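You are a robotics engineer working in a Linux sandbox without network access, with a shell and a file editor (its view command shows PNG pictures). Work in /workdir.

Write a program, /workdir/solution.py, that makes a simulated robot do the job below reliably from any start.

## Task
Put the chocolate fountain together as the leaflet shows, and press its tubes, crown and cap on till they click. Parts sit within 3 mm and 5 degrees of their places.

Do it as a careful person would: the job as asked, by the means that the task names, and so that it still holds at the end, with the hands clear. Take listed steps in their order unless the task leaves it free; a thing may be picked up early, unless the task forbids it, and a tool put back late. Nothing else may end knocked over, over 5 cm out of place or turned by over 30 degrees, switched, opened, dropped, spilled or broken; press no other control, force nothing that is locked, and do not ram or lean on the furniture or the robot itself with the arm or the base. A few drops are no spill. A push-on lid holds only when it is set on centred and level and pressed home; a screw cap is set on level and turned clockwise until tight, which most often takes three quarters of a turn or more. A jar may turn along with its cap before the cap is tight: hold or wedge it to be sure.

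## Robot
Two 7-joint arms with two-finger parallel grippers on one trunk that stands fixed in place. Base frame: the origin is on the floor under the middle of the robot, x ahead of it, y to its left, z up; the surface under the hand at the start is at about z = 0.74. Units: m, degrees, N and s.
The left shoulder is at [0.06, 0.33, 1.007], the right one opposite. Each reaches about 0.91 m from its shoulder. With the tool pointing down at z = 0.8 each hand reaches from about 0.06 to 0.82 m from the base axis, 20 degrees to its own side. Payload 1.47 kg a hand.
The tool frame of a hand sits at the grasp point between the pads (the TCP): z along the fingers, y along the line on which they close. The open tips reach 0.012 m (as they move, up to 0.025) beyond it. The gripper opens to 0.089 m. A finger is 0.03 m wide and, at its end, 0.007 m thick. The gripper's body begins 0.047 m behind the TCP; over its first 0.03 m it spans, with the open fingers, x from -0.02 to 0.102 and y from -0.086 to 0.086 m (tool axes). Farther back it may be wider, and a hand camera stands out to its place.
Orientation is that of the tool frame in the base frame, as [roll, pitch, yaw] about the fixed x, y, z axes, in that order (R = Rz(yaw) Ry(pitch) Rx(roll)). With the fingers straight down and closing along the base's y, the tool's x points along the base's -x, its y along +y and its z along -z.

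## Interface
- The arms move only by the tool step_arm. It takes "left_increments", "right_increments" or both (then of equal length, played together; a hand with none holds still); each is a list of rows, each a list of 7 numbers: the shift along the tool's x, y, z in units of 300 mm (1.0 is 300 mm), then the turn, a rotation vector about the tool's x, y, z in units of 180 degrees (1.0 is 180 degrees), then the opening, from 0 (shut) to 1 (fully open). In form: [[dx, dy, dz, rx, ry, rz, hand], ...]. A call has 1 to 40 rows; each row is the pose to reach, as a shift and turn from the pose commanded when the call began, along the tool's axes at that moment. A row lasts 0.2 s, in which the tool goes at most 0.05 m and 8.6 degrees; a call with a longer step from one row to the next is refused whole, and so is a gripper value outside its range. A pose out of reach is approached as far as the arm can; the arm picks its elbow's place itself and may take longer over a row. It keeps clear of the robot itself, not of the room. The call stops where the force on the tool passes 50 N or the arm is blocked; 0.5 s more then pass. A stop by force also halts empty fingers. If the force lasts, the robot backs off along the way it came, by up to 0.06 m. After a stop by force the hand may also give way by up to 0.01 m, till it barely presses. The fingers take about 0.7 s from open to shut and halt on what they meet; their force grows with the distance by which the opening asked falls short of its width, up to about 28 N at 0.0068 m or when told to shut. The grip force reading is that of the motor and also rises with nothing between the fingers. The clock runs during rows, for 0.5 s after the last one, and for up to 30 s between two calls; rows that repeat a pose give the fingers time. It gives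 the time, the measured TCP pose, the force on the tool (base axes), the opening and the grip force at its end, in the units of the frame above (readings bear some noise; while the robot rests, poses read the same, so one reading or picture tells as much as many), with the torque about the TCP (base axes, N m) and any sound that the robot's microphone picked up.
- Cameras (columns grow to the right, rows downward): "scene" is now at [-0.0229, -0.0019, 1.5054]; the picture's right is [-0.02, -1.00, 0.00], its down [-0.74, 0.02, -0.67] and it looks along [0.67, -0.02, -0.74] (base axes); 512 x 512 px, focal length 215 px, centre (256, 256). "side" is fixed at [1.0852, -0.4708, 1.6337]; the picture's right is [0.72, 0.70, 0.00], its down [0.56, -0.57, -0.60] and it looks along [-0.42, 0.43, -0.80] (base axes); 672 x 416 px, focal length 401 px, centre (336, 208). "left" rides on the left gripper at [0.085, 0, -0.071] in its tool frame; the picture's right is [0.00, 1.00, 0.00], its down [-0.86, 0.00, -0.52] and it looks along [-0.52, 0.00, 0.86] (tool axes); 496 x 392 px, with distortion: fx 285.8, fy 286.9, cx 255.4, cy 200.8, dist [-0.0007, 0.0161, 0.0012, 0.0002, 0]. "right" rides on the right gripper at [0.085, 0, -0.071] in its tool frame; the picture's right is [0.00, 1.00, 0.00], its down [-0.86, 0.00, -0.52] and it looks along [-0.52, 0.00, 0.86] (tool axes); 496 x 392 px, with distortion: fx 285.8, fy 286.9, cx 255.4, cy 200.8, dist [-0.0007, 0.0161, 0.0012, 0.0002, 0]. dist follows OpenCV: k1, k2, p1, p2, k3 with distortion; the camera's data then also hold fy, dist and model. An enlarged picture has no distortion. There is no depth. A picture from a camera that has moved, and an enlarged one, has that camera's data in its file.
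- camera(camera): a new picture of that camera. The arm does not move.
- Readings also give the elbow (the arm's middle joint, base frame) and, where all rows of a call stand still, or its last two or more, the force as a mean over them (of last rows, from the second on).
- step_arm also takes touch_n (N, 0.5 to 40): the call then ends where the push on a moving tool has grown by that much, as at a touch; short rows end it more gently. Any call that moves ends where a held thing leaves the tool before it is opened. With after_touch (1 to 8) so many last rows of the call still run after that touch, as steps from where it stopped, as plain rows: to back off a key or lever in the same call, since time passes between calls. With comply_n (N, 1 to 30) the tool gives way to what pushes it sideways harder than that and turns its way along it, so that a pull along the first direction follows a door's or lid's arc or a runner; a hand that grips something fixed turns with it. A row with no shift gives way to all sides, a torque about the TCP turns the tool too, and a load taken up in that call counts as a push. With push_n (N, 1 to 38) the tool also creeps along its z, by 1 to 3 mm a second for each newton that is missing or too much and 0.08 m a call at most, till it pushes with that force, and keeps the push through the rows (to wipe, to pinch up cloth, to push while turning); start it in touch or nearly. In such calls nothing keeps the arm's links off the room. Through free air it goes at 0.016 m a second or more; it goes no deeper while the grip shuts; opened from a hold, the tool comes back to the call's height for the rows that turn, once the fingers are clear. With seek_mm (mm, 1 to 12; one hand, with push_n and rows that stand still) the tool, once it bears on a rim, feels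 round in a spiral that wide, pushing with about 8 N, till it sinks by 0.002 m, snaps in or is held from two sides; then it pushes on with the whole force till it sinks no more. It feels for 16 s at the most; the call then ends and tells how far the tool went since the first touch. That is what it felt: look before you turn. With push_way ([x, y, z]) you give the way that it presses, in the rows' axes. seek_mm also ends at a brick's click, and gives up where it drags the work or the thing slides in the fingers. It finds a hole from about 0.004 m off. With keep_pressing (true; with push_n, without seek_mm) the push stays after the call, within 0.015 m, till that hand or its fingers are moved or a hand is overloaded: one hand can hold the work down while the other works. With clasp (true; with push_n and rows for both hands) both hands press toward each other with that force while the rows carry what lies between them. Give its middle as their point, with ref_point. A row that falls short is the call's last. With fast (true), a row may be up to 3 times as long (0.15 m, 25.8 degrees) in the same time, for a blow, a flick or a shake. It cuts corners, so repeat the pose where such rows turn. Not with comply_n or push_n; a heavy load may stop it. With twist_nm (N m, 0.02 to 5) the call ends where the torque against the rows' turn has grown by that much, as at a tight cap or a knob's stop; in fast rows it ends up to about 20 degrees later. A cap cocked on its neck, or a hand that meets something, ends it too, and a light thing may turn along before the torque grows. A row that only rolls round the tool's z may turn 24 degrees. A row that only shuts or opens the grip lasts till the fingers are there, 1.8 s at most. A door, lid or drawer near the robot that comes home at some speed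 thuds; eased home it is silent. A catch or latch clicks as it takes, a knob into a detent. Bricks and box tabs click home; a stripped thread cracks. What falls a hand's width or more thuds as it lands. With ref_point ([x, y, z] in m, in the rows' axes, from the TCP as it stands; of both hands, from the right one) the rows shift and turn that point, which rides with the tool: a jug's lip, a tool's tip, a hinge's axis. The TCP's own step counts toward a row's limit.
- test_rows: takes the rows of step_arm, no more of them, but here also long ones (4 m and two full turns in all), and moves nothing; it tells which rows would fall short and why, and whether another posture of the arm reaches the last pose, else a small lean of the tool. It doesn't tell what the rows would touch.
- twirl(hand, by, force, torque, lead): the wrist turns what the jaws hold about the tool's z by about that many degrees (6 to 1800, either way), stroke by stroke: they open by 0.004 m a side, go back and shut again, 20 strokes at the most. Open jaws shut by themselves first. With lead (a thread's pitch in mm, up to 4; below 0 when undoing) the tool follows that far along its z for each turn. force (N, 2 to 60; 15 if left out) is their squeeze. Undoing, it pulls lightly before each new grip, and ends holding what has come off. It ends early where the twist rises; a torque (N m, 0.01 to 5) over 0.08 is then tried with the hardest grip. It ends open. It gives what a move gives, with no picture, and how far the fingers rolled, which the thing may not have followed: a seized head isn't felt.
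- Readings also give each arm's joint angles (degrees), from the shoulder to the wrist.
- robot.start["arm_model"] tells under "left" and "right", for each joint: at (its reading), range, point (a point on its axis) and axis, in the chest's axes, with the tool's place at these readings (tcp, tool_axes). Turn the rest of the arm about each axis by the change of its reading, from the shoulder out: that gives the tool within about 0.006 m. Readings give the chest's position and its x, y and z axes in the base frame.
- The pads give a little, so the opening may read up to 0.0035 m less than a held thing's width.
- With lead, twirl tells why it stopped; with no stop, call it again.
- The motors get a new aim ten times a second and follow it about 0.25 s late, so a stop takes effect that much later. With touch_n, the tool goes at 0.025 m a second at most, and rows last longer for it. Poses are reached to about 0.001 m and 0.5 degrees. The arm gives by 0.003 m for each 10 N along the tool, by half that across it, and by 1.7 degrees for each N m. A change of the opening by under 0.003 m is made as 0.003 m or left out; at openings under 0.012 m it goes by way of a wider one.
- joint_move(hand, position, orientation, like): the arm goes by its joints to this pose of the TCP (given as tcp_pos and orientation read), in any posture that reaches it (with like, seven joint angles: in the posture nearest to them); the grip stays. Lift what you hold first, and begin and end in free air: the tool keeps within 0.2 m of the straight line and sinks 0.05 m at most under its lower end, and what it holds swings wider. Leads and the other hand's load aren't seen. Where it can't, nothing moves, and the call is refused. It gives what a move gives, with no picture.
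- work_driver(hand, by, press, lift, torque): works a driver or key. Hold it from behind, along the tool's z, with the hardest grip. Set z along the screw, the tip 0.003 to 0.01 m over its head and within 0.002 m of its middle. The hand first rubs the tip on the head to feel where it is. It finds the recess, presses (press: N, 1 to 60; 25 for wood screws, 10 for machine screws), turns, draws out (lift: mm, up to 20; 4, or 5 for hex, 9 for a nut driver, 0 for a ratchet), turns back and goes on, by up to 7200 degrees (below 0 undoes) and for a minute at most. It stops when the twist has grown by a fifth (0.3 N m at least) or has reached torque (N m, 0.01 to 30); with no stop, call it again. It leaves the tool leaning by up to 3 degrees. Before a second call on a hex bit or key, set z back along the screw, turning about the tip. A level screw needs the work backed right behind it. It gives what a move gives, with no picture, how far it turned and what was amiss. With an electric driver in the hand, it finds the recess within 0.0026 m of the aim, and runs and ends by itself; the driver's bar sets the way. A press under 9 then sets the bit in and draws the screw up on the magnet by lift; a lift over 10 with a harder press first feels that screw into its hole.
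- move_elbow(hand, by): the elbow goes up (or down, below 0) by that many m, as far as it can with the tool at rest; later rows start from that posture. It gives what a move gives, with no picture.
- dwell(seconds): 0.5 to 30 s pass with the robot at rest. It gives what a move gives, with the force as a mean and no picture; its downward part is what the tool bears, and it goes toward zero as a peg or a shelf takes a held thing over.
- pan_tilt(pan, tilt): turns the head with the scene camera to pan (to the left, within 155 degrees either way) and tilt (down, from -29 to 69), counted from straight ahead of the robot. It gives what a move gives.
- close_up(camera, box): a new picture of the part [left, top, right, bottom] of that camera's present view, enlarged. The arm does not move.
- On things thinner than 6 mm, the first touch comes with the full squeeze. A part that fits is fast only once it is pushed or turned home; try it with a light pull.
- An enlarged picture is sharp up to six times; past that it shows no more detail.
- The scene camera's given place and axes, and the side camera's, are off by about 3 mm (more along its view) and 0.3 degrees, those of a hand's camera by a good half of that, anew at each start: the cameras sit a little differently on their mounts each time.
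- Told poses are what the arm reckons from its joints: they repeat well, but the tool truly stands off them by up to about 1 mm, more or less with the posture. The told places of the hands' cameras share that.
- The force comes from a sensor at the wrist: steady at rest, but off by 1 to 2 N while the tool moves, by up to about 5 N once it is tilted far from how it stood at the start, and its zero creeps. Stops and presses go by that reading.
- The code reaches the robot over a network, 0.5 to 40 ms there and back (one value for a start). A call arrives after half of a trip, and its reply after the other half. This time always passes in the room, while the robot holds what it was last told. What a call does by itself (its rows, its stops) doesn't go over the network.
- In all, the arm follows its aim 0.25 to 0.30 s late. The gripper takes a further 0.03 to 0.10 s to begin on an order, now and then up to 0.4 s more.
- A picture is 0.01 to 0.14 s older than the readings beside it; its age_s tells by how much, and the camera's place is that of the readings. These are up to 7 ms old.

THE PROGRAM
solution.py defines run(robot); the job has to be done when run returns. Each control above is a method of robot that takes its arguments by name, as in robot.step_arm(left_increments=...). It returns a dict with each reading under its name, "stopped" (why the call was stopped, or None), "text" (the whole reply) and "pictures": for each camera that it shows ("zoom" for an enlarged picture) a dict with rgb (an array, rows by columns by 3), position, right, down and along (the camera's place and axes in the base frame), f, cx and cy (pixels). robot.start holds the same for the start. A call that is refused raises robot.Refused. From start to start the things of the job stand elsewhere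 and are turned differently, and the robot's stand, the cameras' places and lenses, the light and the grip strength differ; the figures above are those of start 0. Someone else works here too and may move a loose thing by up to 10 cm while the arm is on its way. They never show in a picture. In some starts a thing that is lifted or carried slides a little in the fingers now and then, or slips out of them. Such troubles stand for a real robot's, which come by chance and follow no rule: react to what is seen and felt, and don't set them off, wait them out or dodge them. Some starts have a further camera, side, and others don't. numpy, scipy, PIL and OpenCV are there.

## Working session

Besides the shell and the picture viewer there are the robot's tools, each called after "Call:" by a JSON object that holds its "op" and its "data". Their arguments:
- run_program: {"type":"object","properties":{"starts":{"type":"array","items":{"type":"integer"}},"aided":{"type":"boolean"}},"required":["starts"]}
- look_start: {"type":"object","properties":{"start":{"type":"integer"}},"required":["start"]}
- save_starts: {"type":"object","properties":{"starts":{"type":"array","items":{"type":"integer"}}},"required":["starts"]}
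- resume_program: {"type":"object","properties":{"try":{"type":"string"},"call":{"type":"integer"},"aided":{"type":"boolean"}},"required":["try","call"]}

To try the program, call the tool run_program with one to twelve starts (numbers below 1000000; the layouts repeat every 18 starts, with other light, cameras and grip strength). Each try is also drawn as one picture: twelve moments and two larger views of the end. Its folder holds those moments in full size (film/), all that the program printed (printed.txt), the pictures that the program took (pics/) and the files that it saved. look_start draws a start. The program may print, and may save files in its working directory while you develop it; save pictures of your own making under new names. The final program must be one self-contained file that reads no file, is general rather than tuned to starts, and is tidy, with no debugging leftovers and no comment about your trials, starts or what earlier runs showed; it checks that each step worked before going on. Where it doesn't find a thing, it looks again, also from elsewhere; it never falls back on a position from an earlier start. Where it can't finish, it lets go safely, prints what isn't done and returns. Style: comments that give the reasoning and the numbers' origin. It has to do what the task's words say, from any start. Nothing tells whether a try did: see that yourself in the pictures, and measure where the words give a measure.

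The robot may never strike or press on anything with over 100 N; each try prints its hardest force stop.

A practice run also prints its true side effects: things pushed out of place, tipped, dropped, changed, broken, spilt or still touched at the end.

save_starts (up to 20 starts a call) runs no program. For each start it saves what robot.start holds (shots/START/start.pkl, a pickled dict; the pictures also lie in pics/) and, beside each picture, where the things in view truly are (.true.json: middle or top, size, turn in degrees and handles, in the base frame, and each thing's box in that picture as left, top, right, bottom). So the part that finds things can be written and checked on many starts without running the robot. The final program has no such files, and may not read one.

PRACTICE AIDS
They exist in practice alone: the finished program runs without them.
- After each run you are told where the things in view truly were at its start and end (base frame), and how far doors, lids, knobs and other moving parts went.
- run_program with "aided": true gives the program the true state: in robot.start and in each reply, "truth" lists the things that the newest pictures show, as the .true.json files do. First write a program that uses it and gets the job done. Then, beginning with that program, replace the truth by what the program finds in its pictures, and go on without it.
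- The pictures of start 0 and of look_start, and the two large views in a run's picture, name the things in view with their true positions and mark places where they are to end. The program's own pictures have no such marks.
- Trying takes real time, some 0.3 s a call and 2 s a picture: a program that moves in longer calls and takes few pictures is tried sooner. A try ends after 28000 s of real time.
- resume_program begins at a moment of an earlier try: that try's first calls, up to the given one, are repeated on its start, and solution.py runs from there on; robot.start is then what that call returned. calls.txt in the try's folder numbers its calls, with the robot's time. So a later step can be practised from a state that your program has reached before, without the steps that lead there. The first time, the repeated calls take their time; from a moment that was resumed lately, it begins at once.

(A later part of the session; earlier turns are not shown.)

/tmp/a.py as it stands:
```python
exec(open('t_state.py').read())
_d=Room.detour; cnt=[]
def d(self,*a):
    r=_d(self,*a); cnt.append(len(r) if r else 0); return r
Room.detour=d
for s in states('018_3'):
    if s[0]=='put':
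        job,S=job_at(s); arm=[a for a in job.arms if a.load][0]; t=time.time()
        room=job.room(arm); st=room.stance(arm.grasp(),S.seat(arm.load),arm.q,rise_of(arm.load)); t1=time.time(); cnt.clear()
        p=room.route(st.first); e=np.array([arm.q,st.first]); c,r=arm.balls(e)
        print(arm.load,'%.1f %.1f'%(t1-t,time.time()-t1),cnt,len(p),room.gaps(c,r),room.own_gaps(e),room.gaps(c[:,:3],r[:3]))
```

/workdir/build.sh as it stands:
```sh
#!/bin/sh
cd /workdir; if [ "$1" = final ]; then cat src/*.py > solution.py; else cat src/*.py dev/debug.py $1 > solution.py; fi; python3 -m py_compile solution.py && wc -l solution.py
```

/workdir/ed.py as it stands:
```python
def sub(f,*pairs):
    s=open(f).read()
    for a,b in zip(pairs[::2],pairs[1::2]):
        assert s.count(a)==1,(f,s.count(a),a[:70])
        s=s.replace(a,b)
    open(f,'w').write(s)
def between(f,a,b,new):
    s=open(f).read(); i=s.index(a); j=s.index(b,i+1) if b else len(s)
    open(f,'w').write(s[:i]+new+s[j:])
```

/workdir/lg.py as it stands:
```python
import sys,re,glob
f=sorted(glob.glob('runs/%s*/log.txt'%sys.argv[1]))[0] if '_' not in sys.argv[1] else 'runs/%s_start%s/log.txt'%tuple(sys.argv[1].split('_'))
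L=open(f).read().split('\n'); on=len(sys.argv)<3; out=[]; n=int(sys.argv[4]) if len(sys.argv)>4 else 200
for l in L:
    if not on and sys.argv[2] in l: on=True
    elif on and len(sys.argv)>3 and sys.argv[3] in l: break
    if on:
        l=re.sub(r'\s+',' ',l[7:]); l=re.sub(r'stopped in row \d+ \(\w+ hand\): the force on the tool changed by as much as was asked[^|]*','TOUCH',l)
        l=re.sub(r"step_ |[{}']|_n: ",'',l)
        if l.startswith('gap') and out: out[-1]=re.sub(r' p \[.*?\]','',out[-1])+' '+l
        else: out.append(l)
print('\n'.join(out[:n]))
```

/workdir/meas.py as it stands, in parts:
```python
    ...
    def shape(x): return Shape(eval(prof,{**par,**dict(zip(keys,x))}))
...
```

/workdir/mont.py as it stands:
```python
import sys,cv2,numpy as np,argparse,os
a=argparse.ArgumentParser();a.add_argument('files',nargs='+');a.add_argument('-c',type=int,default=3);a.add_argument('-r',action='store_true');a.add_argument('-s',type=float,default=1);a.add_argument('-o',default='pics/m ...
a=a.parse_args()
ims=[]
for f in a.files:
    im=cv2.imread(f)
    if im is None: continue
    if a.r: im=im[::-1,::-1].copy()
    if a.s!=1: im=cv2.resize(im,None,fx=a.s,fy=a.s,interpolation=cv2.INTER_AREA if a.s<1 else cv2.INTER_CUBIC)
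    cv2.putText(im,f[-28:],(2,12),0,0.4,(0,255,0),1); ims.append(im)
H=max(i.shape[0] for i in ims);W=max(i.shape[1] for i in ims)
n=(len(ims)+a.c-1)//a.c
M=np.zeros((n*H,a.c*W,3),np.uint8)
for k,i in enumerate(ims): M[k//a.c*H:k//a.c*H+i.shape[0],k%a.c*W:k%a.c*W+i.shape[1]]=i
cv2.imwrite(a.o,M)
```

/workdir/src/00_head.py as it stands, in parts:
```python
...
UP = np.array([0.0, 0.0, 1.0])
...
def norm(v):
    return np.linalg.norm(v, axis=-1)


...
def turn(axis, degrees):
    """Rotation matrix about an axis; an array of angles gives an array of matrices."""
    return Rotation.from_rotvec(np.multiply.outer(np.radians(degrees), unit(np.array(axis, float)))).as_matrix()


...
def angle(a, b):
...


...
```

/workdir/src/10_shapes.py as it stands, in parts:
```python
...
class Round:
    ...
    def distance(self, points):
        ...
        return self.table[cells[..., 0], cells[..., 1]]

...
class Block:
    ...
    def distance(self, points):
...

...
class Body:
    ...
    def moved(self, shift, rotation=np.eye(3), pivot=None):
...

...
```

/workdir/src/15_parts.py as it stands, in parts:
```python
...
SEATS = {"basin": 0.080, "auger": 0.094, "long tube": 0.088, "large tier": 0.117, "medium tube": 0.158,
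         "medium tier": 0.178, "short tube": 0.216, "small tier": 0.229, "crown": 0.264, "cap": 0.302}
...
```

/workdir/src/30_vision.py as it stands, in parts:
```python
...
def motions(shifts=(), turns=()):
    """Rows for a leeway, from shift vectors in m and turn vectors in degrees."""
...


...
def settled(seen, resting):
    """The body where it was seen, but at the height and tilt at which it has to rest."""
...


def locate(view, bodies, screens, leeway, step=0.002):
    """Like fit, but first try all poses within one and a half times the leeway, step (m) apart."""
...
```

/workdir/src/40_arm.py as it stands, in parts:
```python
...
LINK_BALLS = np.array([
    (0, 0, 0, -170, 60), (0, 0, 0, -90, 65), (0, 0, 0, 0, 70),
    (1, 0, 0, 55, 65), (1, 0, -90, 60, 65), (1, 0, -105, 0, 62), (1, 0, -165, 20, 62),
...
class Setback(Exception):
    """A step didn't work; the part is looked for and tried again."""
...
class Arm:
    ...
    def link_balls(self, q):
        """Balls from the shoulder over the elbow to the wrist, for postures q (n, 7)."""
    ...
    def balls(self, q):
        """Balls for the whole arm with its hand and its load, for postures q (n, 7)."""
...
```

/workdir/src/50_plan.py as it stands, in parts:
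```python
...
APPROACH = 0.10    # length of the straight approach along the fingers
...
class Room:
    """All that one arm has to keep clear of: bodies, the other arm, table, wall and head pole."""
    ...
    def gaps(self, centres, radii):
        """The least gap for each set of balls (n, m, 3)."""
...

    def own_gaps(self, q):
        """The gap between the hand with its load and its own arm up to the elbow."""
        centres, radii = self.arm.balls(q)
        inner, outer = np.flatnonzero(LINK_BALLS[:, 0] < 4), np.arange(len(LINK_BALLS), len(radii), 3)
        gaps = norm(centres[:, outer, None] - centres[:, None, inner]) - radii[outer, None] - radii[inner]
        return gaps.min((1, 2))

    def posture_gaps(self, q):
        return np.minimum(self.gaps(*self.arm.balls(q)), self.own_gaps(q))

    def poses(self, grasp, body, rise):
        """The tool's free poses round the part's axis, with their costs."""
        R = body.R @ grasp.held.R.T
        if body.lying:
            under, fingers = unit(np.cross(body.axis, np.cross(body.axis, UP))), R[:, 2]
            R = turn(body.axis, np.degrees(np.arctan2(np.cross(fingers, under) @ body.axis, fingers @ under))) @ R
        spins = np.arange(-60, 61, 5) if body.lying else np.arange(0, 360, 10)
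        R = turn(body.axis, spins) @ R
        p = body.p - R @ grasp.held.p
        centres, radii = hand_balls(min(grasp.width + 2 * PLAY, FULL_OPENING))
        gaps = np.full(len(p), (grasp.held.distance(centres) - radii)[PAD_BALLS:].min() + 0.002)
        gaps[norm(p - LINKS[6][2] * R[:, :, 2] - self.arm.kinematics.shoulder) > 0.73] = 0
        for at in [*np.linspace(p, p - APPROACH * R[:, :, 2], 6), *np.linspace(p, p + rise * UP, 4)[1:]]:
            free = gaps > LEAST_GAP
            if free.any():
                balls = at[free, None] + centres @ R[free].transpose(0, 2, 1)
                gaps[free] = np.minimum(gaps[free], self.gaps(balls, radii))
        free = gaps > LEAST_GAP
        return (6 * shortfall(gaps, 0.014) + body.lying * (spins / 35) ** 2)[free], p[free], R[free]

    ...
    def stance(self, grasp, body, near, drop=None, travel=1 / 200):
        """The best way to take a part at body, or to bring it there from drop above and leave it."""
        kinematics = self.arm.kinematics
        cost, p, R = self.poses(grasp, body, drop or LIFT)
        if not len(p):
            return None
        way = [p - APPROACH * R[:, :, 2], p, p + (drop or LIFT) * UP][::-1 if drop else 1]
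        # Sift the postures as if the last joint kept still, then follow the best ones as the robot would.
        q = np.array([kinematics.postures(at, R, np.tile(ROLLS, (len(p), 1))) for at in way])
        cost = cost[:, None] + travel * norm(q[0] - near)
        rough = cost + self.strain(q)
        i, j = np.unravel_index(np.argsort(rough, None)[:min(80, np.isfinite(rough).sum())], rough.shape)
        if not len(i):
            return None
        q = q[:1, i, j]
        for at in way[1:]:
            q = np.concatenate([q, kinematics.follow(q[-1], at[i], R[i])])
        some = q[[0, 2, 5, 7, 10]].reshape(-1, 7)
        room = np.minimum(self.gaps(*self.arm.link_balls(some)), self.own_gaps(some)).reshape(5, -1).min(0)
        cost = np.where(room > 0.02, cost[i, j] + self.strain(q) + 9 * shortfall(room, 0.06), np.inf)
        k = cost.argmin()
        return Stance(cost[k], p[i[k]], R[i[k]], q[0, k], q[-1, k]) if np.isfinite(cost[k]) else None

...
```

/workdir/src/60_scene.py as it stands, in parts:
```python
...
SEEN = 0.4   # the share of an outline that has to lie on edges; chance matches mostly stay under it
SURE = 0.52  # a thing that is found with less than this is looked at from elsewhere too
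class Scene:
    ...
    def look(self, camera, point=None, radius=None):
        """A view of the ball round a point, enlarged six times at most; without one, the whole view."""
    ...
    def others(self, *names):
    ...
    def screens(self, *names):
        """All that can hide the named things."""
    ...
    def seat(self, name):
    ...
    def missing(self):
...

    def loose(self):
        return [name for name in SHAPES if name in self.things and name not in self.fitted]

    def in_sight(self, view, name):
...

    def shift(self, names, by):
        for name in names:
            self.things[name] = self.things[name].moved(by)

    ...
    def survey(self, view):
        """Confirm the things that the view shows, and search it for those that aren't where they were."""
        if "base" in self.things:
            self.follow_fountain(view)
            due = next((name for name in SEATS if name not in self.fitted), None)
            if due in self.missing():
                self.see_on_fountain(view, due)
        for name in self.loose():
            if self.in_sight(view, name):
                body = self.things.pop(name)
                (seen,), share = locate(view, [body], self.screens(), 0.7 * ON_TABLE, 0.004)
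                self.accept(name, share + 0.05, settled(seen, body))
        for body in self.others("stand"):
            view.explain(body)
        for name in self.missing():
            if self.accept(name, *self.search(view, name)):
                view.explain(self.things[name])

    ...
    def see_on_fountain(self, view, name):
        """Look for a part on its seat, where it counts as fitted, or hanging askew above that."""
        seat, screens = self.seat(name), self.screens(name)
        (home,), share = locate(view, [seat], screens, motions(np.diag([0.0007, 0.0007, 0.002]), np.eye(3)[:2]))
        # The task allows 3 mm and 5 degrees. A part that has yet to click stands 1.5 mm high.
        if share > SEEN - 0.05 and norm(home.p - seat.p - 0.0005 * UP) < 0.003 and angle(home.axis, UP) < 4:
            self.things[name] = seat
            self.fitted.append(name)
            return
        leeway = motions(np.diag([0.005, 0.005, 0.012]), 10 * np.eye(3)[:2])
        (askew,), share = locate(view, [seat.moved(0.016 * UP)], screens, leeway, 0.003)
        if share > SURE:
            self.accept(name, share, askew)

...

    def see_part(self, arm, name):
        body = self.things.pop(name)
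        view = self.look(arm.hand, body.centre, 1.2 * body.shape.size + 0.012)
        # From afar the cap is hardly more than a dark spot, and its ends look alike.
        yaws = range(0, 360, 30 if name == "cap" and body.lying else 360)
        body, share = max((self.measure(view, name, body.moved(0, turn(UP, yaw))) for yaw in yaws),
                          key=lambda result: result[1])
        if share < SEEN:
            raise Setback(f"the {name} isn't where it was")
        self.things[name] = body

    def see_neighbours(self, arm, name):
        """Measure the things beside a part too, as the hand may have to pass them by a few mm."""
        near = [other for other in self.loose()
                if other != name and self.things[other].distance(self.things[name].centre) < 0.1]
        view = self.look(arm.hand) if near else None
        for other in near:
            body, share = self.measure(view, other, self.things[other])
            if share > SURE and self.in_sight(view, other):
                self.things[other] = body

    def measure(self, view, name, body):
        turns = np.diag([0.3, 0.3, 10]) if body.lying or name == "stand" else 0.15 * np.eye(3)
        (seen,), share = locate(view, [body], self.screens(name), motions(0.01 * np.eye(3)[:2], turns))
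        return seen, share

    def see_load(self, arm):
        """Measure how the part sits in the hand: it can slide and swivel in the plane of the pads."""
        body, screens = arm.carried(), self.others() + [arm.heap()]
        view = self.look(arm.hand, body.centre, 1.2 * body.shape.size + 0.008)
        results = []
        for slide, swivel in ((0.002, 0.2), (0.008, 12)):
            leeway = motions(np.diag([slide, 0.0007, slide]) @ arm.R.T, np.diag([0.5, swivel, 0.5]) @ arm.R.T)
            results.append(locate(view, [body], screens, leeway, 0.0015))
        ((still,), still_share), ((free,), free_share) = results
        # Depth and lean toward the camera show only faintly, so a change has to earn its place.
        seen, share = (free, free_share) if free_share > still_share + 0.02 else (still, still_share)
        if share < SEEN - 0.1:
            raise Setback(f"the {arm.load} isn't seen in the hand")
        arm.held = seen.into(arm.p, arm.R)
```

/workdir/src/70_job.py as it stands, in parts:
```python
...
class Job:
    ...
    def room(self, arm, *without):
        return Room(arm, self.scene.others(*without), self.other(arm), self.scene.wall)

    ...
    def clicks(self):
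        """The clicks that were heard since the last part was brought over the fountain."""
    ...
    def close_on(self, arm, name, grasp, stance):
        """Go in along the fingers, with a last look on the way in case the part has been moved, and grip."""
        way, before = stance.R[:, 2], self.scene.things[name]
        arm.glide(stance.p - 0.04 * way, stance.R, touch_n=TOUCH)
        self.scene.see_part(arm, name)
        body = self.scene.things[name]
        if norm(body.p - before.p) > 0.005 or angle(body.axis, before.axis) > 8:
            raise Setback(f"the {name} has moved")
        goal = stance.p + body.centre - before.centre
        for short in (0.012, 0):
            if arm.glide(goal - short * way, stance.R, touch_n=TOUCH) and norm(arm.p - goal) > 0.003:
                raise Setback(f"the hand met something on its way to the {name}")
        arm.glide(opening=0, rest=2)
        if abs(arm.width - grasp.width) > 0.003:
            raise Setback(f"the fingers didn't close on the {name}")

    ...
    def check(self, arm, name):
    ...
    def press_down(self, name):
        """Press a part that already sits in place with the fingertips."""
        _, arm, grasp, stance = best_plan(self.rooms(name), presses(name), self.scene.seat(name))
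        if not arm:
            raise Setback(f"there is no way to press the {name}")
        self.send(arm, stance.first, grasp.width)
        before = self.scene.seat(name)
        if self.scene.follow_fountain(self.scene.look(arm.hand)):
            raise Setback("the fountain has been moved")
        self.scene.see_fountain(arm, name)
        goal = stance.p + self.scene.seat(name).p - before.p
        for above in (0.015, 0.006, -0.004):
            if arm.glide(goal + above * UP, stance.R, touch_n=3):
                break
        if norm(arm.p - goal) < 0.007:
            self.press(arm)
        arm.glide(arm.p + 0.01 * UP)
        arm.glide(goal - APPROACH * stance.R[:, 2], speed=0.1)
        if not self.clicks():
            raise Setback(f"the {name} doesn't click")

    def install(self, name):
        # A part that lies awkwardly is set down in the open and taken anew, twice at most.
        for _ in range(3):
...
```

```bash
cd /workdir && cat > /tmp/e.py <<'E'
from ed import *
sub('src/40_arm.py','(0, 0, 0, -170, 60), (0, 0, 0, -90, 65)','(0, 0, 0, -150, 60), (0, 0, 0, -80, 65)')
sub('src/50_plan.py','''    def own_gaps(self, q):
        """The gap between the hand with its load and its own arm up to the elbow."""
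        centres, radii = self.arm.balls(q)
''','''    @staticmethod
    def own_gaps(centres, radii):
        """The gap between the hand with its load and its own arm up to the elbow."""
''','''        return np.minimum(self.gaps(*self.arm.balls(q)), self.own_gaps(q))
''','''        balls = self.arm.balls(q)
        return np.minimum(self.gaps(*balls), self.own_gaps(*balls))
''','''        room = np.minimum(self.gaps(*self.arm.link_balls(some)), self.own_gaps(some)).reshape(5, -1).min(0)
''','''        room = np.minimum(self.gaps(*self.arm.link_balls(some)), self.own_gaps(*self.arm.balls(some)))
        room = room.reshape(5, -1).min(0)
''','''        for at in [*np.linspace(p, p - APPROACH * R[:, :, 2], 6), *np.linspace(p, p + rise * UP, 4)[1:]]:
''','''        # Steps of 20 mm are short enough that no rim slips between two places of the hand's body.
        way_in = np.linspace(p, p - APPROACH * R[:, :, 2], 6)
        for at in [*way_in, *np.linspace(p, p + rise * UP, round(rise / 0.02) + 1)[1:]]:
''')
sub('src/60_scene.py','''    def loose(self):''','''    def due(self):
        return next((name for name in SEATS if name not in self.fitted), None)

    def obstacles(self, *without):
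        """All but the named things. If the part that is due isn't seen, it may well be on the fountain."""
        unseen = "base" in self.things and self.due() in self.missing()
        return self.others(*without) + ([self.seat(self.due())] if unseen else [])

    def loose(self):''','''            due = next((name for name in SEATS if name not in self.fitted), None)
            if due in self.missing():
                self.see_on_fountain(view, due)
''','''            if self.due() in self.missing():
                self.see_on_fountain(view, self.due())
''','''        # The task allows 3 mm and 5 degrees. A part that has yet to click stands 1.5 mm high.
        if share > SEEN - 0.05 and norm(home.p - seat.p - 0.0005 * UP) < 0.003 and angle(home.axis, UP) < 4:
''','''        # A part either slides all the way down or is caught on a rim, 9 mm or more over its seat.
        if share > SEEN - 0.1 and norm(home.p - seat.p) < 0.005 and angle(home.axis, UP) < 4:
''')
between('src/60_scene.py','    def see_part(self','    def see_load(self','''    def see_part(self, arm, name):
        """Measure a part. Returns it as the camera sees it, which may be a little over or under its rest."""
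        body = self.things.pop(name)
        view = self.look(arm.hand, body.centre, 1.2 * body.shape.size + 0.012)
        # From afar the cap is hardly more than a dark spot, and its ends look alike.
        yaws = range(0, 360, 30 if name == "cap" and body.lying else 360)
        seen, share = max((self.measure(view, name, body.moved(0, turn(UP, yaw))) for yaw in yaws),
                          key=lambda result: result[1])
        if share < SEEN:
            raise Setback(f"the {name} isn't where it was")
        self.things[name] = settled(seen, body)
        return seen

    def see_neighbours(self, arm, name):
        """Measure the things beside a part too, as the hand may have to pass them by a few mm."""
        near = [other for other in self.loose()
                if other != name and self.things[other].distance(self.things[name].centre) < 0.1]
        view = self.look(arm.hand) if near else None
        for other in near:
            seen, share = self.measure(view, other, self.things[other])
            if share > SURE and self.in_sight(view, other):
                self.things[other] = settled(seen, self.things[other])

    def measure(self, view, name, body):
        turns = np.diag([0.3, 0.3, 10]) if body.lying or name == "stand" else 0.3 * np.eye(3)
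        (seen,), share = locate(view, [body], self.screens(name), motions(np.diag([0.01, 0.01, 0.001]), turns))
        return seen, share

''')
sub('src/70_job.py','Room(arm, self.scene.others(*without)','Room(arm, self.scene.obstacles(*without)','''        self.scene.see_part(arm, name)
        body = self.scene.things[name]
        if norm(body.p - before.p) > 0.005 or angle(body.axis, before.axis) > 8:
            raise Setback(f"the {name} has moved")
        goal = stance.p + body.centre - before.centre
''','''        seen = self.scene.see_part(arm, name)
        if norm(seen.centre - before.centre) > 0.006 or angle(seen.axis, before.axis) > 8:
            raise Setback(f"the {name} has moved")
        # The hand's true height is up to 1 mm off its reading; more than that is the camera's error.
        goal = stance.p + np.clip(seen.centre - before.centre, [-1, -1, -0.001], [1, 1, 0.001])
''')
E
python3 /tmp/e.py; PYTHONPATH=. python3 /tmp/e.py; cat ed.py; python3 /tmp/a.py; sh par.sh t_plan.py
```

```text
def sub(f,*pairs):
    s=open(f).read()
    for a,b in zip(pairs[::2],pairs[1::2]):
        assert s.count(a)==1,(f,s.count(a),a[:70])
        s=s.replace(a,b)
    open(f,'w').write(s)
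def between(f,a,b,new):
    s=open(f).read(); i=s.index(a); j=s.index(b,i+1) if b else len(s)
    open(f,'w').write(s[:i]+new+s[j:])
0 21s bas l0 3; aug r-45 2; lon l-52 3; lar l-45 4; med l-82 5; med r-45 4; sho l-90 3; sma r0 3; cro r-45 3; cap r-45 7
2 14s bas l0 3; aug r-45 2; lon l-52 3; lar l-45 4; med l-82 5; med l-45 4; sho l-90 3; sma r-45 4; cro r-45 3; cap r-90 7
4 11s bas l0 3; aug l-45 2; lon l-60 4; lar r-45 4; med l-60 3; med r-45 3; sho l-90 3; sma r-38 4; cro r-45 3; cap r-105 9
6 51s bas l0 3; aug l-45 2; lon r75 7; lar r-45 4; med l-52 3; med r-45 4; sho l-90 3; sma r-45 4; cro r-45 3; cap r-98* 10 ->[0.36 0.19] (38s); cap r-82 7
8 12s bas l0 3; aug l-45 2; lon l-52 3; lar l-45 4; med r-82 8; med r-52 4; sho r-90 4; sma r-45 4; cro r-45 3; cap l-30 6
10 14s bas l0 3; aug r-45 2; lon r-60 5; lar r-45 4; med l-68 3; med r-45 4; sho l105 8; sma l0 3; cro r-45 3; cap r-90 7
12 50s lon l-60 5 ->[ 0.36 -0.14] (40s); bas r0 3; aug r-45 2; lon l-45 3; lar r-45 4; med l-52 3; med r-52 3; sho l-90 5; sma r-30 4; cro r-45 2; cap r-90 8
14 8s bas r0 3; aug r-45 2; lon r82 9; lar r-52 4; med l-52 3; med r-45 4; sho l-90 3; sma r-30 4; cro r0 3; cap l-82 7
16 11s bas l0 3; aug r-45 2; lon r-52 3; lar r-52 4; med l-75 4; med r-45 4; sho l-90 4; sma r0 3; cro r-45 4; cap r-82 7
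1 33s cap r90* 7 ->[0.37 0.14] (23s); bas l0 3; aug r-45 2; lon r-45 10; lar l-45 4; med l90 5; med r-52 4; sho l-90 3; sma r-45 4; cro r-45 3; cap r-90 7
3 10s bas l0 3; aug l-45 2; lon r82 8; lar l-45 4; med l-75 3; med r-45 3; sho l-90 3; sma r-30 4; cro r-45 3; cap l-90 9
5 48s bas l0 3; aug l-45 2; lon l135* 3 ->[0.36 0.19] (34s); lon r-45 4; lar r-52 4; med l-82 8; med r-45 4; sho l-90 4; sma r-45 4; cro l-45 3; cap l-82 7
7 15s bas l0 3; aug r-45 2; lon r-60 5; lar r-45 4; med l-68 4; med r-45 4; sho l-90 3; sma r-45 4; cro r0 3; cap r-90 7
9 41s bas r0 3; aug r-45 2; lon l-60 3; lar r-52 4; med l-75 4; med r-52 4; sho l-90 4; sma r-45 4; cro r-45 3; cap l150* 10 ->[0.46 0.14] (29s); cap r-90 7
11 37s cap r90* 6 ->[0.39 0.18] (26s); bas l0 3; aug r-45 2; lon r-52 4; lar r-52 4; med l-75 4; med r-45 4; sho l-97 9; sma r-45 4; cro r-45 3; cap r-82 7
13 10s bas l0 3; aug r-45 2; lon l-45 3; lar l-45 4; med l-45 3; med l-45 4; sho l-90 3; sma l-45 4; cro l-45 3; cap l-82 7
15 33s bas l0 3; aug r-45 2; lon l82 8; lar l-52 4; med l-52 3; med r-52 4; sho l-90 3; sma r0 3; cro r-45 3; cap r143* 11 ->[ 0.43 -0.21] (24s); cap l-90 8
17 66s bas l0 3; aug r-45 2; lon l-90 4 ->[ 0.3  -0.18] (54s); lon r-45 3; lar l-45 4; med l-68 3; med r-52 4; sho r-90 4; sma r0 3; cro r0 2; cap l-90 7Traceback (most recent call last):
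  File "/tmp/e.py", line 2, in <module>
    sub('src/40_arm.py','(0, 0, 0, -170, 60), (0, 0, 0, -90, 65)','(0, 0, 0, -150, 60), (0, 0, 0, -80, 65)')
    ~~~^^^^^^^^^^^^^^^^^^^^^^^^^^^^^^^^^^^^^^^^^^^^^^^^^^^^^^^^^^^^^^^^^^^^^^^^^^^^^^^^^^^^^^^^^^^^^^^^^^^^^
  File "/workdir/ed.py", line 4, in sub
    assert s.count(a)==1,(f,s.count(a),a[:70])
           ^^^^^^^^^^^^^
AssertionError: ('src/40_arm.py', 0, '(0, 0, 0, -170, 60), (0, 0, 0, -90, 65)')
Traceback (most recent call last):
  File "/tmp/a.py", line 11, in <module>
    print(arm.load,'%.1f %.1f'%(t1-t,time.time()-t1),cnt,len(p),room.gaps(c,r),room.own_gaps(e),room.gaps(c[:,:3],r[:3]))
                                                                               ~~~~~~~~~~~~~^^^
TypeError: Room.own_gaps() missing 1 required positional argument: 'radii'
```

```bash
cd /workdir && cat > /tmp/e.py <<'E'
from ed import *
sub('src/70_job.py','''        if not self.clicks():
            raise Setback(f"the {name} doesn't click")
''','''        if not self.clicks():
            self.scene.forget(name)
            self.check(arm, name)
            raise Setback(f"the {name} doesn't click")
''')
sub('src/60_scene.py','''    def shift(self, names, by):''','''    def forget(self, name):
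        self.fitted.remove(name)
        del self.things[name]

    def shift(self, names, by):''')
E
python3 /tmp/e.py; ./build.sh
```

```text
1742 solution.py
```

Call:
{"op": "run_program", "data": {"starts": [199,200,204,205,206,207,208,209]}}

```text
start 199: the program ran to its end; ended at 644 s after 490 calls; force stops 0; side effects: none; picture: runs/019_start199/film.png
truly, at the start (base frame, m): fountain base middle [0.538, -0.014, 0.802], turned -180.0 degrees; fountain basin middle [0.6, 0.2, 0.758], turned -90.0 degrees; auger middle [0.737, -0.208, 0.873], turned -106.0 degrees; large tier middle [0.523, -0.2, 0.759], turned -74.0 degrees; medium tier middle [0.502, -0.516, 0.757], turned -122.0 degrees; small tier middle [0.809, -0.344, 0.756], turned -58.0 degrees; long tower tube middle [0.693, 0.03, 0.768], turned 76.0 degrees; medium tower tube middle [0.76, 0.251, 0.766], turned -166.0 degrees; short tower tube middle [0.737, 0.391, 0.762], turned -159.0 degrees; crown middle [0.785, -0.505, 0.756], turned -114.0 degrees; auger cap middle [0.682, -0.048, 0.749], turned 99.0 degrees
truly, at the end (base frame, m): fountain base middle [0.538, -0.014, 0.802], turned -180.0 degrees; fountain basin middle [0.539, -0.014, 0.838], turned -133.0 degrees; auger middle [0.538, -0.014, 0.944], turned -54.0 degrees; large tier middle [0.539, -0.015, 0.877], turned -74.0 degrees; medium tier middle [0.539, -0.015, 0.937], turned -79.0 degrees; small tier middle [0.539, -0.015, 0.986], turned 9.0 degrees; long tower tube middle [0.539, -0.014, 0.87], turned 168.0 degrees; medium tower tube middle [0.539, -0.014, 0.934], turned 73.0 degrees; short tower tube middle [0.539, -0.014, 0.987], turned 60.0 degrees; crown middle [0.539, -0.014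, 1.021], turned -54.0 degrees; auger cap middle [0.538, -0.014, 1.053], turned -154.0 degrees
t 644 cpu 102 clicks 5 seeks 0 !! pick the basin isn't where it was; !! pick the large tier has slipped out of the hand; !! pick the small tier has slipped out of the hand; The fountain is together.

start 200: the program ran to its end; ended at 575 s after 426 calls; force stops 0; side effects: none; picture: runs/019_start200/film.png
truly, at the start (base frame, m): fountain base middle [0.418, 0.179, 0.802], turned 157.0 degrees; fountain basin middle [0.617, 0.456, 0.758], turned -91.0 degrees; auger middle [0.621, -0.124, 0.873], turned -91.0 degrees; large tier middle [0.431, -0.057, 0.759], turned -112.0 degrees; medium tier middle [0.442, -0.249, 0.757], turned -8.0 degrees; small tier middle [0.863, -0.145, 0.756], turned 29.0 degrees; long tower tube middle [0.798, 0.053, 0.768], turned -32.0 degrees; medium tower tube middle [0.593, 0.259, 0.766], turned 33.0 degrees; short tower tube middle [0.716, 0.264, 0.762], turned 151.0 degrees; crown middle [0.571, -0.414, 0.756], turned 127.0 degrees; auger cap middle [0.591, 0.053, 0.749], turned 159.0 degrees; auger stand middle [0.621, -0.124, 0.766], turned -91.0 degrees
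truly, at the end (base frame, m): fountain base middle [0.418, 0.179, 0.802], turned 157.0 degrees; fountain basin middle [0.418, 0.179, 0.838], turned -110.0 degrees; auger middle [0.418, 0.178, 0.944], turned -35.0 degrees; large tier middle [0.418, 0.179, 0.877], turned -106.0 degrees; medium tier middle [0.418, 0.18, 0.937], turned 18.0 degrees; small tier middle [0.418, 0.179, 0.986], turned 104.0 degrees; long tower tube middle [0.418, 0.179, 0.87], turned 34.0 degrees; medium tower tube middle [0.418, 0.179, 0.934], turned 71.0 degrees; short tower tube middle [0.418, 0.179, 0.987], turned -105.0 degrees; crown middle [0.418, 0.179, 1.021], turned 167.0 degrees; auger cap middle [0.418, 0.178, 1.053], turned -50.0 degrees
t 575 cpu 80 clicks 5 seeks 1 !! pick the small tier has slipped out of the hand; !! pick the cap isn't where it was; The fountain is together.

start 204: the program ran to its end; ended at 711 s after 553 calls; force stops 0; side effects: none; picture: runs/019_start204/film.png
truly, at the start (base frame, m): fountain base middle [0.565, 0.079, 0.802], turned -91.0 degrees; fountain basin middle [0.462, 0.346, 0.758], turned -179.0 degrees; auger middle [0.628, -0.098, 0.873], turned -107.0 degrees; large tier middle [0.373, -0.055, 0.759], turned 65.0 degrees; medium tier middle [0.593, -0.238, 0.757], turned 72.0 degrees; small tier middle [0.841, -0.181, 0.756], turned -31.0 degrees; long tower tube middle [0.723, 0.092, 0.768], turned 150.0 degrees; medium tower tube middle [0.635, 0.368, 0.766], turned -68.0 degrees; short tower tube middle [0.615, 0.259, 0.762], turned -143.0 degrees; crown middle [0.667, -0.38, 0.756], turned -123.0 degrees; auger cap middle [0.437, 0.127, 0.749], turned -67.0 degrees; auger stand middle [0.628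, -0.098, 0.766], turned -107.0 degrees
truly, at the end (base frame, m): fountain base middle [0.565, 0.079, 0.802], turned -91.0 degrees; fountain basin middle [0.565, 0.079, 0.838], turned 151.0 degrees; auger middle [0.566, 0.079, 0.944], turned -80.0 degrees; large tier middle [0.566, 0.079, 0.877], turned 45.0 degrees; medium tier middle [0.565, 0.08, 0.937], turned 120.0 degrees; small tier middle [0.565, 0.079, 0.986], turned -20.0 degrees; long tower tube middle [0.565, 0.079, 0.87], turned -103.0 degrees; medium tower tube middle [0.565, 0.079, 0.934], turned -130.0 degrees; short tower tube middle [0.565, 0.079, 0.987], turned 92.0 degrees; crown middle [0.565, 0.079, 1.021], turned -75.0 degrees; auger cap middle [0.437, 0.127, 0.749], turned -67.0 degrees
t 711 cpu 121 clicks 4 seeks 0 !! pick the basin has slipped out of the hand; !! pick the cap isn't where it was; !! press_down the cap doesn't sit in its place; !! pick the cap isn't where it was; !! pick the cap isn't where it was; !! press_down the cap doesn't sit in its place; !! pick there is no way to take hold of the cap; Stopped: there is no way to take hold of the cap.; Not done: cap.

start 205: the program ran to its end; ended at 515 s after 378 calls; force stops 0; side effects: none; picture: runs/019_start205/film.png
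truly, at the start (base frame, m): fountain base middle [0.422, 0.047, 0.802], turned 89.0 degrees; fountain basin middle [0.537, 0.282, 0.758], turned 83.0 degrees; auger middle [0.598, -0.125, 0.873], turned -127.0 degrees; large tier middle [0.347, -0.244, 0.759], turned 176.0 degrees; medium tier middle [0.437, -0.436, 0.757], turned -114.0 degrees; small tier middle [0.762, -0.094, 0.756], turned 68.0 degrees; long tower tube middle [0.613, 0.055, 0.768], turned 154.0 degrees; medium tower tube middle [0.719, 0.173, 0.766], turned 7.0 degrees; short tower tube middle [0.738, 0.378, 0.762], turned 59.0 degrees; crown middle [0.712, -0.406, 0.756], turned -69.0 degrees; auger cap middle [0.507, -0.099, 0.749], turned 16.0 degrees; auger stand middle [0.598, -0.125, 0.766], turned -127.0 degrees
truly, at the end (base frame, m): fountain base middle [0.422, 0.047, 0.802], turned 89.0 degrees; fountain basin middle [0.423, 0.048, 0.838], turned 28.0 degrees; auger middle [0.422, 0.047, 0.944], turned -75.0 degrees; large tier middle [0.423, 0.049, 0.877], turned 163.0 degrees; medium tier middle [0.423, 0.048, 0.937], turned -74.0 degrees; small tier middle [0.422, 0.048, 0.986], turned 124.0 degrees; long tower tube middle [0.423, 0.048, 0.87], turned -53.0 degrees; medium tower tube middle [0.423, 0.048, 0.934], turned 47.0 degrees; short tower tube middle [0.423, 0.048, 0.987], turned 90.0 degrees; crown middle [0.423, 0.048, 1.021], turned -9.0 degrees; auger cap middle [0.422, 0.047, 1.053], turned -90.0 degrees
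t 515 cpu 70 clicks 5 seeks 1 The fountain is together.

start 206: the program ran to its end; ended at 549 s after 433 calls; force stops 0; side effects: none; picture: runs/019_start206/film.png
truly, at the start (base frame, m): fountain base middle [0.514, 0.071, 0.802], turned 173.0 degrees; fountain basin middle [0.518, 0.308, 0.758], turned 166.0 degrees; auger middle [0.725, -0.083, 0.873], turned -66.0 degrees; large tier middle [0.531, -0.131, 0.759], turned 15.0 degrees; medium tier middle [0.539, -0.322, 0.757], turned -89.0 degrees; small tier middle [0.884, -0.172, 0.756], turned -22.0 degrees; long tower tube middle [0.696, 0.15, 0.768], turned -84.0 degrees; medium tower tube middle [0.852, -0.026, 0.766], turned 106.0 degrees; short tower tube middle [0.693, 0.034, 0.762], turned -60.0 degrees; crown middle [0.694, -0.31, 0.756], turned 10.0 degrees; auger cap middle [0.677, 0.237, 0.749], turned -161.0 degrees
truly, at the end (base frame, m): fountain base middle [0.514, 0.071, 0.802], turned 173.0 degrees; fountain basin middle [0.515, 0.071, 0.838], turned 128.0 degrees; auger middle [0.514, 0.071, 0.944], turned -41.0 degrees; large tier middle [0.515, 0.07, 0.877], turned 58.0 degrees; medium tier middle [0.515, 0.07, 0.937], turned -84.0 degrees; small tier middle [0.516, 0.07, 0.986], turned -50.0 degrees; long tower tube middle [0.515, 0.071, 0.87], turned -113.0 degrees; medium tower tube middle [0.515, 0.071, 0.934], turned -89.0 degrees; short tower tube middle [0.515, 0.071, 0.987], turned -161.0 degrees; crown middle [0.515, 0.071, 1.021], turned 59.0 degrees; auger cap middle [0.677, 0.237, 0.749], turned -161.0 degrees
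t 549 cpu 104 clicks 4 seeks 1 !! pick the small tier isn't seen in the hand; !! pick the cap isn't where it was; !! pick the cap isn't where it was; !! pick the cap isn't where it was; !! pick the cap isn't where it was; !! pick the cap isn't where it was; !! pick the cap isn't where it was; Stopped: the cap isn't where it was.; Not done: cap.

start 207: the program ran to its end; ended at 676 s after 471 calls; force stops 0; side effects: none; picture: runs/019_start207/film.png
truly, at the start (base frame, m): fountain base middle [0.688, -0.09, 0.802], turned 98.0 degrees; fountain basin middle [0.508, 0.22, 0.758], turned -170.0 degrees; auger middle [0.728, -0.265, 0.873], turned -86.0 degrees; large tier middle [0.336, -0.166, 0.759], turned -142.0 degrees; medium tier middle [0.35, -0.446, 0.757], turned -161.0 degrees; small tier middle [0.826, -0.557, 0.756], turned -9.0 degrees; long tower tube middle [0.474, 0.035, 0.768], turned 168.0 degrees; medium tower tube middle [0.511, -0.125, 0.766], turned -135.0 degrees; short tower tube middle [0.73, 0.286, 0.762], turned -92.0 degrees; crown middle [0.584, -0.433, 0.756], turned 31.0 degrees; auger cap middle [0.636, 0.027, 0.749], turned -91.0 degrees
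truly, at the end (base frame, m): fountain base middle [0.688, -0.09, 0.802], turned 98.0 degrees; fountain basin middle [0.688, -0.09, 0.838], turned 160.0 degrees; auger middle [0.688, -0.09, 0.944], turned -90.0 degrees; large tier middle [0.689, -0.09, 0.877], turned -99.0 degrees; medium tier middle [0.688, -0.09, 0.937], turned -51.0 degrees; small tier middle [0.688, -0.09, 0.986], turned 12.0 degrees; long tower tube middle [0.688, -0.09, 0.87], turned -159.0 degrees; medium tower tube middle [0.688, -0.09, 0.934], turned 160.0 degrees; short tower tube middle [0.688, -0.09, 0.987], turned 67.0 degrees; crown middle [0.688, -0.09, 1.021], turned 95.0 degrees; auger cap middle [0.688, -0.09, 1.053], turned -127.0 degrees
t 676 cpu 131 clicks 5 seeks 0 The fountain is together.

start 208: the program ran to its end; ended at 466 s after 368 calls; force stops 0; side effects: none; picture: runs/019_start208/film.png
truly, at the start (base frame, m): fountain base middle [0.409, 0.061, 0.802], turned -78.0 degrees; fountain basin middle [0.51, 0.291, 0.758], turned 178.0 degrees; auger middle [0.745, -0.138, 0.873], turned -83.0 degrees; large tier middle [0.728, -0.288, 0.759], turned -87.0 degrees; medium tier middle [0.528, -0.292, 0.757], turned -29.0 degrees; small tier middle [0.607, 0.099, 0.756], turned -75.0 degrees; long tower tube middle [0.556, -0.053, 0.768], turned -178.0 degrees; medium tower tube middle [0.683, 0.368, 0.766], turned -109.0 degrees; short tower tube middle [0.751, 0.272, 0.762], turned 43.0 degrees; crown middle [0.711, -0.478, 0.756], turned 68.0 degrees; auger cap middle [0.538, -0.13, 0.749], turned -161.0 degrees
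truly, at the end (base frame, m): fountain base middle [0.409, 0.061, 0.802], turned -78.0 degrees; fountain basin middle [0.409, 0.062, 0.838], turned 118.0 degrees; auger middle [0.409, 0.061, 0.944], turned -83.0 degrees; large tier middle [0.41, 0.062, 0.877], turned 113.0 degrees; medium tier middle [0.409, 0.061, 0.937], turned 11.0 degrees; small tier middle [0.409, 0.061, 0.986], turned -95.0 degrees; long tower tube middle [0.409, 0.062, 0.87], turned -51.0 degrees; medium tower tube middle [0.409, 0.062, 0.934], turned 52.0 degrees; short tower tube middle [0.409, 0.062, 0.987], turned 33.0 degrees; crown middle [0.409, 0.062, 1.021], turned 137.0 degrees; auger cap middle [0.538, -0.13, 0.749], turned -161.0 degrees
t 460 cpu 79 clicks 4 seeks 0 !! pick there is no way to take hold of the cap; !! pick there is no way to take hold of the cap; !! pick there is no way to take hold of the cap; !! pick there is no way to take hold of the cap; !! pick there is no way to take hold of the cap; !! pick there is no way to take hold of the cap; Stopped: there is no way to take hold of the cap.; Not done: cap.

start 209: the program ran to its end; ended at 634 s after 467 calls; force stops 0; side effects: none; picture: runs/019_start209/film.png
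truly, at the start (base frame, m): fountain base middle [0.606, 0.114, 0.802], turned -89.0 degrees; fountain basin middle [0.587, 0.451, 0.758], turned 179.0 degrees; auger middle [0.69, -0.088, 0.873], turned -78.0 degrees; large tier middle [0.415, -0.099, 0.759], turned 119.0 degrees; medium tier middle [0.443, -0.303, 0.757], turned -147.0 degrees; small tier middle [0.739, -0.212, 0.756], turned -3.0 degrees; long tower tube middle [0.816, 0.044, 0.768], turned 25.0 degrees; medium tower tube middle [0.775, 0.288, 0.766], turned 103.0 degrees; short tower tube middle [0.685, 0.266, 0.762], turned -55.0 degrees; crown middle [0.605, -0.331, 0.756], turned 36.0 degrees; auger cap middle [0.49, 0.112, 0.749], turned -140.0 degrees; auger stand middle [0.69, -0.088, 0.766], turned -78.0 degrees
truly, at the end (base frame, m): fountain base middle [0.606, 0.114, 0.802], turned -89.0 degrees; fountain basin middle [0.605, 0.115, 0.838], turned 146.0 degrees; auger middle [0.606, 0.114, 0.944], turned -37.0 degrees; large tier middle [0.605, 0.115, 0.877], turned 165.0 degrees; medium tier middle [0.606, 0.115, 0.937], turned -124.0 degrees; small tier middle [0.605, 0.115, 0.986], turned 9.0 degrees; long tower tube middle [0.605, 0.115, 0.87], turned -171.0 degrees; medium tower tube middle [0.605, 0.115, 0.934], turned 54.0 degrees; short tower tube middle [0.605, 0.115, 0.987], turned 27.0 degrees; crown middle [0.605, 0.115, 1.021], turned 104.0 degrees; auger cap middle [0.606, 0.114, 1.053], turned -177.0 degrees
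t 634 cpu 106 clicks 5 seeks 1 !! press_down the crown doesn't click; !! pick the cap has slipped out of the hand; The fountain is together.
```

```bash
cd /workdir; for s in 204 206 208 200; do echo "--- $s"; awk '/== pick cap/{on=1} on' runs/019_start$s/log.txt | grep -E 'cap|survey;' | sed -E 's/ +/ /g' | cut -c1-100 | head -24; done; ls runs/019_start206/pics | tail -3
```

```text
--- 204
 498.7 == pick cap
 533.4 !! SETBACK in pick the cap isn't where it was
 538.9 v0 see_on_fountain cap share 0.34 n 128 shift [0.1 0.1 2.0] turn 0.4
 538.9 v113 survey; missing []
 538.9 == press_down cap
 580.0 v116 see_on_fountain cap share 0.11 n 129 shift [0.4 0.4 2.5] turn 0.2
 580.0 v117 see_on_fountain cap share 0.24 n 129 shift [-6.6 3.6 -17.4] turn 19.3
 580.0 !! SETBACK in press_down the cap doesn't sit in its place
 584.3 v0 see_on_fountain cap share 0.22 n 129 shift [0.1 0.3 4.4] turn 1.2
 584.3 v0 see_on_fountain cap share 0.34 n 129 shift [1.1 -0.7 -11.3] turn 16.9
 584.3 v118 survey; missing ['cap']
 592.6 v0 see_on_fountain cap share 0.00 n 0 shift [0.0 0.0 0.0] turn 0.0
 592.6 v0 see_on_fountain cap share 0.00 n 0 shift [0.0 0.0 0.0] turn 0.0
 592.6 v119 survey; missing ['cap']
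 602.9 v0 see_on_fountain cap share 0.00 n 0 shift [0.0 0.0 0.0] turn 0.0
 602.9 v0 see_on_fountain cap share 0.00 n 0 shift [0.0 0.0 0.0] turn 0.0
 602.9 v120 survey; missing []
 602.9 == pick cap
 609.4 !! SETBACK in pick the cap isn't where it was
 615.0 v0 see_on_fountain cap share 0.28 n 128 shift [0.0 0.7 4.5] turn 1.3
 615.0 v0 see_on_fountain cap share 0.37 n 129 shift [-3.0 0.6 -9.2] turn 10.5
 615.0 v121 survey; missing ['cap']
 621.9 v0 see_on_fountain cap share 0.00 n 0 shift [0.0 0.0 0.0] turn 0.0
 621.9 v0 see_on_fountain cap share 0.00 n 0 shift [0.0 0.0 0.0] turn 0.0
--- 206
 461.9 == pick cap
 471.1 !! SETBACK in pick the cap isn't where it was
 476.1 v0 see_on_fountain cap share 0.16 n 130 shift [0.1 -0.2 0.7] turn 1.1
 476.1 v0 see_on_fountain cap share 0.21 n 130 shift [-7.1 -2.7 -18.7] turn 12.9
 476.1 v118 survey; missing []
 476.1 == pick cap
 488.6 !! SETBACK in pick the cap isn't where it was
 491.8 v0 see_on_fountain cap share 0.15 n 130 shift [0.1 -0.2 0.5] turn 0.8
 491.8 v0 see_on_fountain cap share 0.24 n 123 shift [-3.7 -7.0 -21.4] turn 20.1
 491.8 v119 survey; missing []
 491.8 == pick cap
 501.7 !! SETBACK in pick the cap isn't where it was
 505.5 v0 see_on_fountain cap share 0.13 n 130 shift [0.1 -0.2 0.4] turn 0.8
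 505.5 v0 see_on_fountain cap share 0.24 n 120 shift [-3.4 -7.1 -21.5] turn 20.3
 505.5 v120 survey; missing []
 505.5 == pick cap
 516.7 !! SETBACK in pick the cap isn't where it was
 520.7 v0 see_on_fountain cap share 0.13 n 130 shift [0.0 -0.1 -2.8] turn 0.4
 520.7 v0 see_on_fountain cap share 0.21 n 120 shift [-7.2 -2.6 -19.3] turn 26.0
 520.7 v121 survey; missing []
 520.7 == pick cap
 531.1 !! SETBACK in pick the cap isn't where it was
 534.9 v0 see_on_fountain cap share 0.16 n 130 shift [0.1 -0.2 0.4] turn 0.9
 534.9 v0 see_on_fountain cap share 0.22 n 124 shift [-4.4 -7.1 -20.9] turn 19.2
--- 208
 455.3 == pick cap
 455.3 !! SETBACK in pick there is no way to take hold of the cap
 459.7 v0 survey cap share 0.51 n 154 shift [-0.3 -0.0 -0.0] turn 0.1
 459.7 v108 survey; missing []
 459.7 == pick cap
 459.7 !! SETBACK in pick there is no way to take hold of the cap
 459.7 v0 survey cap share 0.50 n 154 shift [0.1 0.0 -0.0] turn 0.0
 459.7 v109 survey; missing []
 459.7 == pick cap
 459.7 !! SETBACK in pick there is no way to take hold of the cap
 459.7 v0 survey cap share 0.51 n 154 shift [-0.2 -0.0 -0.0] turn 0.0
 459.7 v110 survey; missing []
 459.7 == pick cap
 459.7 !! SETBACK in pick there is no way to take hold of the cap
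 459.7 v0 survey cap share 0.52 n 154 shift [0.3 0.0 -0.1] turn 0.1
 459.7 v111 survey; missing []
 459.7 == pick cap
 459.7 !! SETBACK in pick there is no way to take hold of the cap
 459.7 v0 survey cap share 0.52 n 154 shift [-0.3 -0.0 -0.0] turn 0.0
 459.7 v112 survey; missing []
 459.7 == pick cap
 459.7 !! SETBACK in pick there is no way to take hold of the cap
 459.7 Stopped: there is no way to take hold of the cap.
 459.7 Not done: cap.
--- 200
 497.7 == pick cap
 503.1 !! SETBACK in pick the cap isn't where it was
 508.1 v0 see_on_fountain cap share 0.21 n 134 shift [0.4 -1.4 -3.7] turn 0.3
 508.1 v0 see_on_fountain cap share 0.21 n 130 shift [-3.4 -7.2 -14.5] turn 23.0
 508.1 v114 survey; missing []
 508.1 == pick cap
 518.6 v115 measure cap share 0.79 n 159 shift [-1.6 -1.1 -1.2] turn 1.6
 518.6 v116 measure cap share 0.79 n 159 shift [-1.6 -1.1 -1.2] turn 31.6
 518.6 v117 measure cap share 0.61 n 117 shift [1.5 -2.2 -1.2] turn 28.3
 518.6 v118 measure cap share 0.61 n 117 shift [1.5 -2.2 -1.2] turn 1.7
 518.6 v119 measure cap share 0.78 n 159 shift [-1.6 -1.1 -1.2] turn 28.3
 524.0 v120 measure cap share 0.78 n 161 shift [-0.3 0.6 -0.7] turn 0.2
 524.0 v121 measure cap share 0.78 n 161 shift [-0.3 0.6 -0.7] turn 29.9
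 524.0 v122 measure cap share 0.60 n 119 shift [2.8 -0.6 -0.6] turn 30.0
 524.0 v123 measure cap share 0.61 n 119 shift [2.8 -0.6 -0.6] turn 0.1
 524.0 v124 measure cap share 0.78 n 161 shift [-0.3 0.6 -0.7] turn 30.0
 531.0 v125 see_load cap share 0.89 n 161 shift [0.8 -0.5 0.4] turn 0.2
 531.0 v126 see_load cap share 0.90 n 161 shift [0.9 -0.5 0.4] turn 0.3
 531.0 == put cap
 536.1 v127 see_load cap share 0.75 n 156 shift [-0.1 0.4 0.2] turn 0.1
 536.1 v128 see_load cap share 0.74 n 156 shift [-0.1 0.4 0.2] turn 0.2
 539.2 v130 see_load cap share 0.69 n 161 shift [0.1 0.2 0.1] turn 0.0
 539.2 v131 see_load cap share 0.69 n 161 shift [0.1 0.2 0.1] turn 0.2
 545.9 v133 see_on_fountain cap share 0.45 n 101 shift [0.4 -0.9 -0.3] turn 3.0
468_zoom.png
472_zoom.json
472_zoom.png
```

```bash
cd /workdir && F=""; for s in 204 206 200; do for n in $(grep -B3 "SETBACK in pick the cap isn" runs/019_start$s/log.txt | grep -B1 SETBACK | grep -oE '#[0-9]+' | tr -d '#' | head -3); do for m in $((n+1)) $((n-2)); do f=runs/019_start$s/pics/${m}_zoom.png; [ -f $f ] && F="$F $f" && break; done; done; done; echo $F; python3 mont.py -c 3 -s 1 $F; python3 lg.py 019_204 'pick cap' 'look_around' | cut -c1-130;  python3 lg.py 019_206 'pick cap' 'look_around' | cut -c1-130
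```

```text
runs/019_start204/pics/380_zoom.png runs/019_start204/pics/483_zoom.png runs/019_start206/pics/360_zoom.png runs/019_start200/pics/366_zoom.png
== pick cap
#373 joint l dq 3 p [541.6 251.9 1195.4] F [0.3 0.0 0.1] w 42.9 [5 5 7 74 -4 98 60] 
#374 joint l dq 0 p [453.6 399.8 1194.8] F [-0.3 0.1 0.2] w 42.9 [-14 -17 5 98 -2 91 60] 
#375 joint l dq 0 p [333.9 487.2 1155.8] F [-0.1 -0.2 -0.3] w 42.9 [-30 -38 0 122 0 85 60] 
#376 r [0.0 0.0 0.0] p [332.9 -487.8 1155.2] F [0.3 0.0 0.2] w 29.6 
#377 joint r dq 0 p [496.1 -405.3 1113.3] F [0.2 0.0 0.4] w 29.6 [-10 -12 -4 108 7 78 -23] 
#378 joint r dq 1 p [613.2 -251.1 1014.3] F [0.1 0.0 0.2] w 29.6 [8 13 -6 94 16 70 39] 
#379 joint r dq 1 p [638.4 -56.3 866.6] F [-0.2 0.0 -0.1] w 29.6 [26 38 -8 81 24 63 101] 
!! SETBACK in pick the cap isnt where it was
== pick cap
#357 l [0.0 0.0 0.0] p [515.4 72.5 1160.3] F [0.7 0.0 -0.3] w 30.4 
#358 joint l dq 0 p [723.3 269.2 1078.3] F [0.3 -0.1 -0.4] w 30.4 [-9 33 11 59 17 79 21] 
#359 joint l dq 1 p [693.6 316.4 840.3] F [1.0 -0.2 -0.3] w 30.4 [-21 56 14 62 30 82 60] 
!! SETBACK in pick the cap isnt where it was
```

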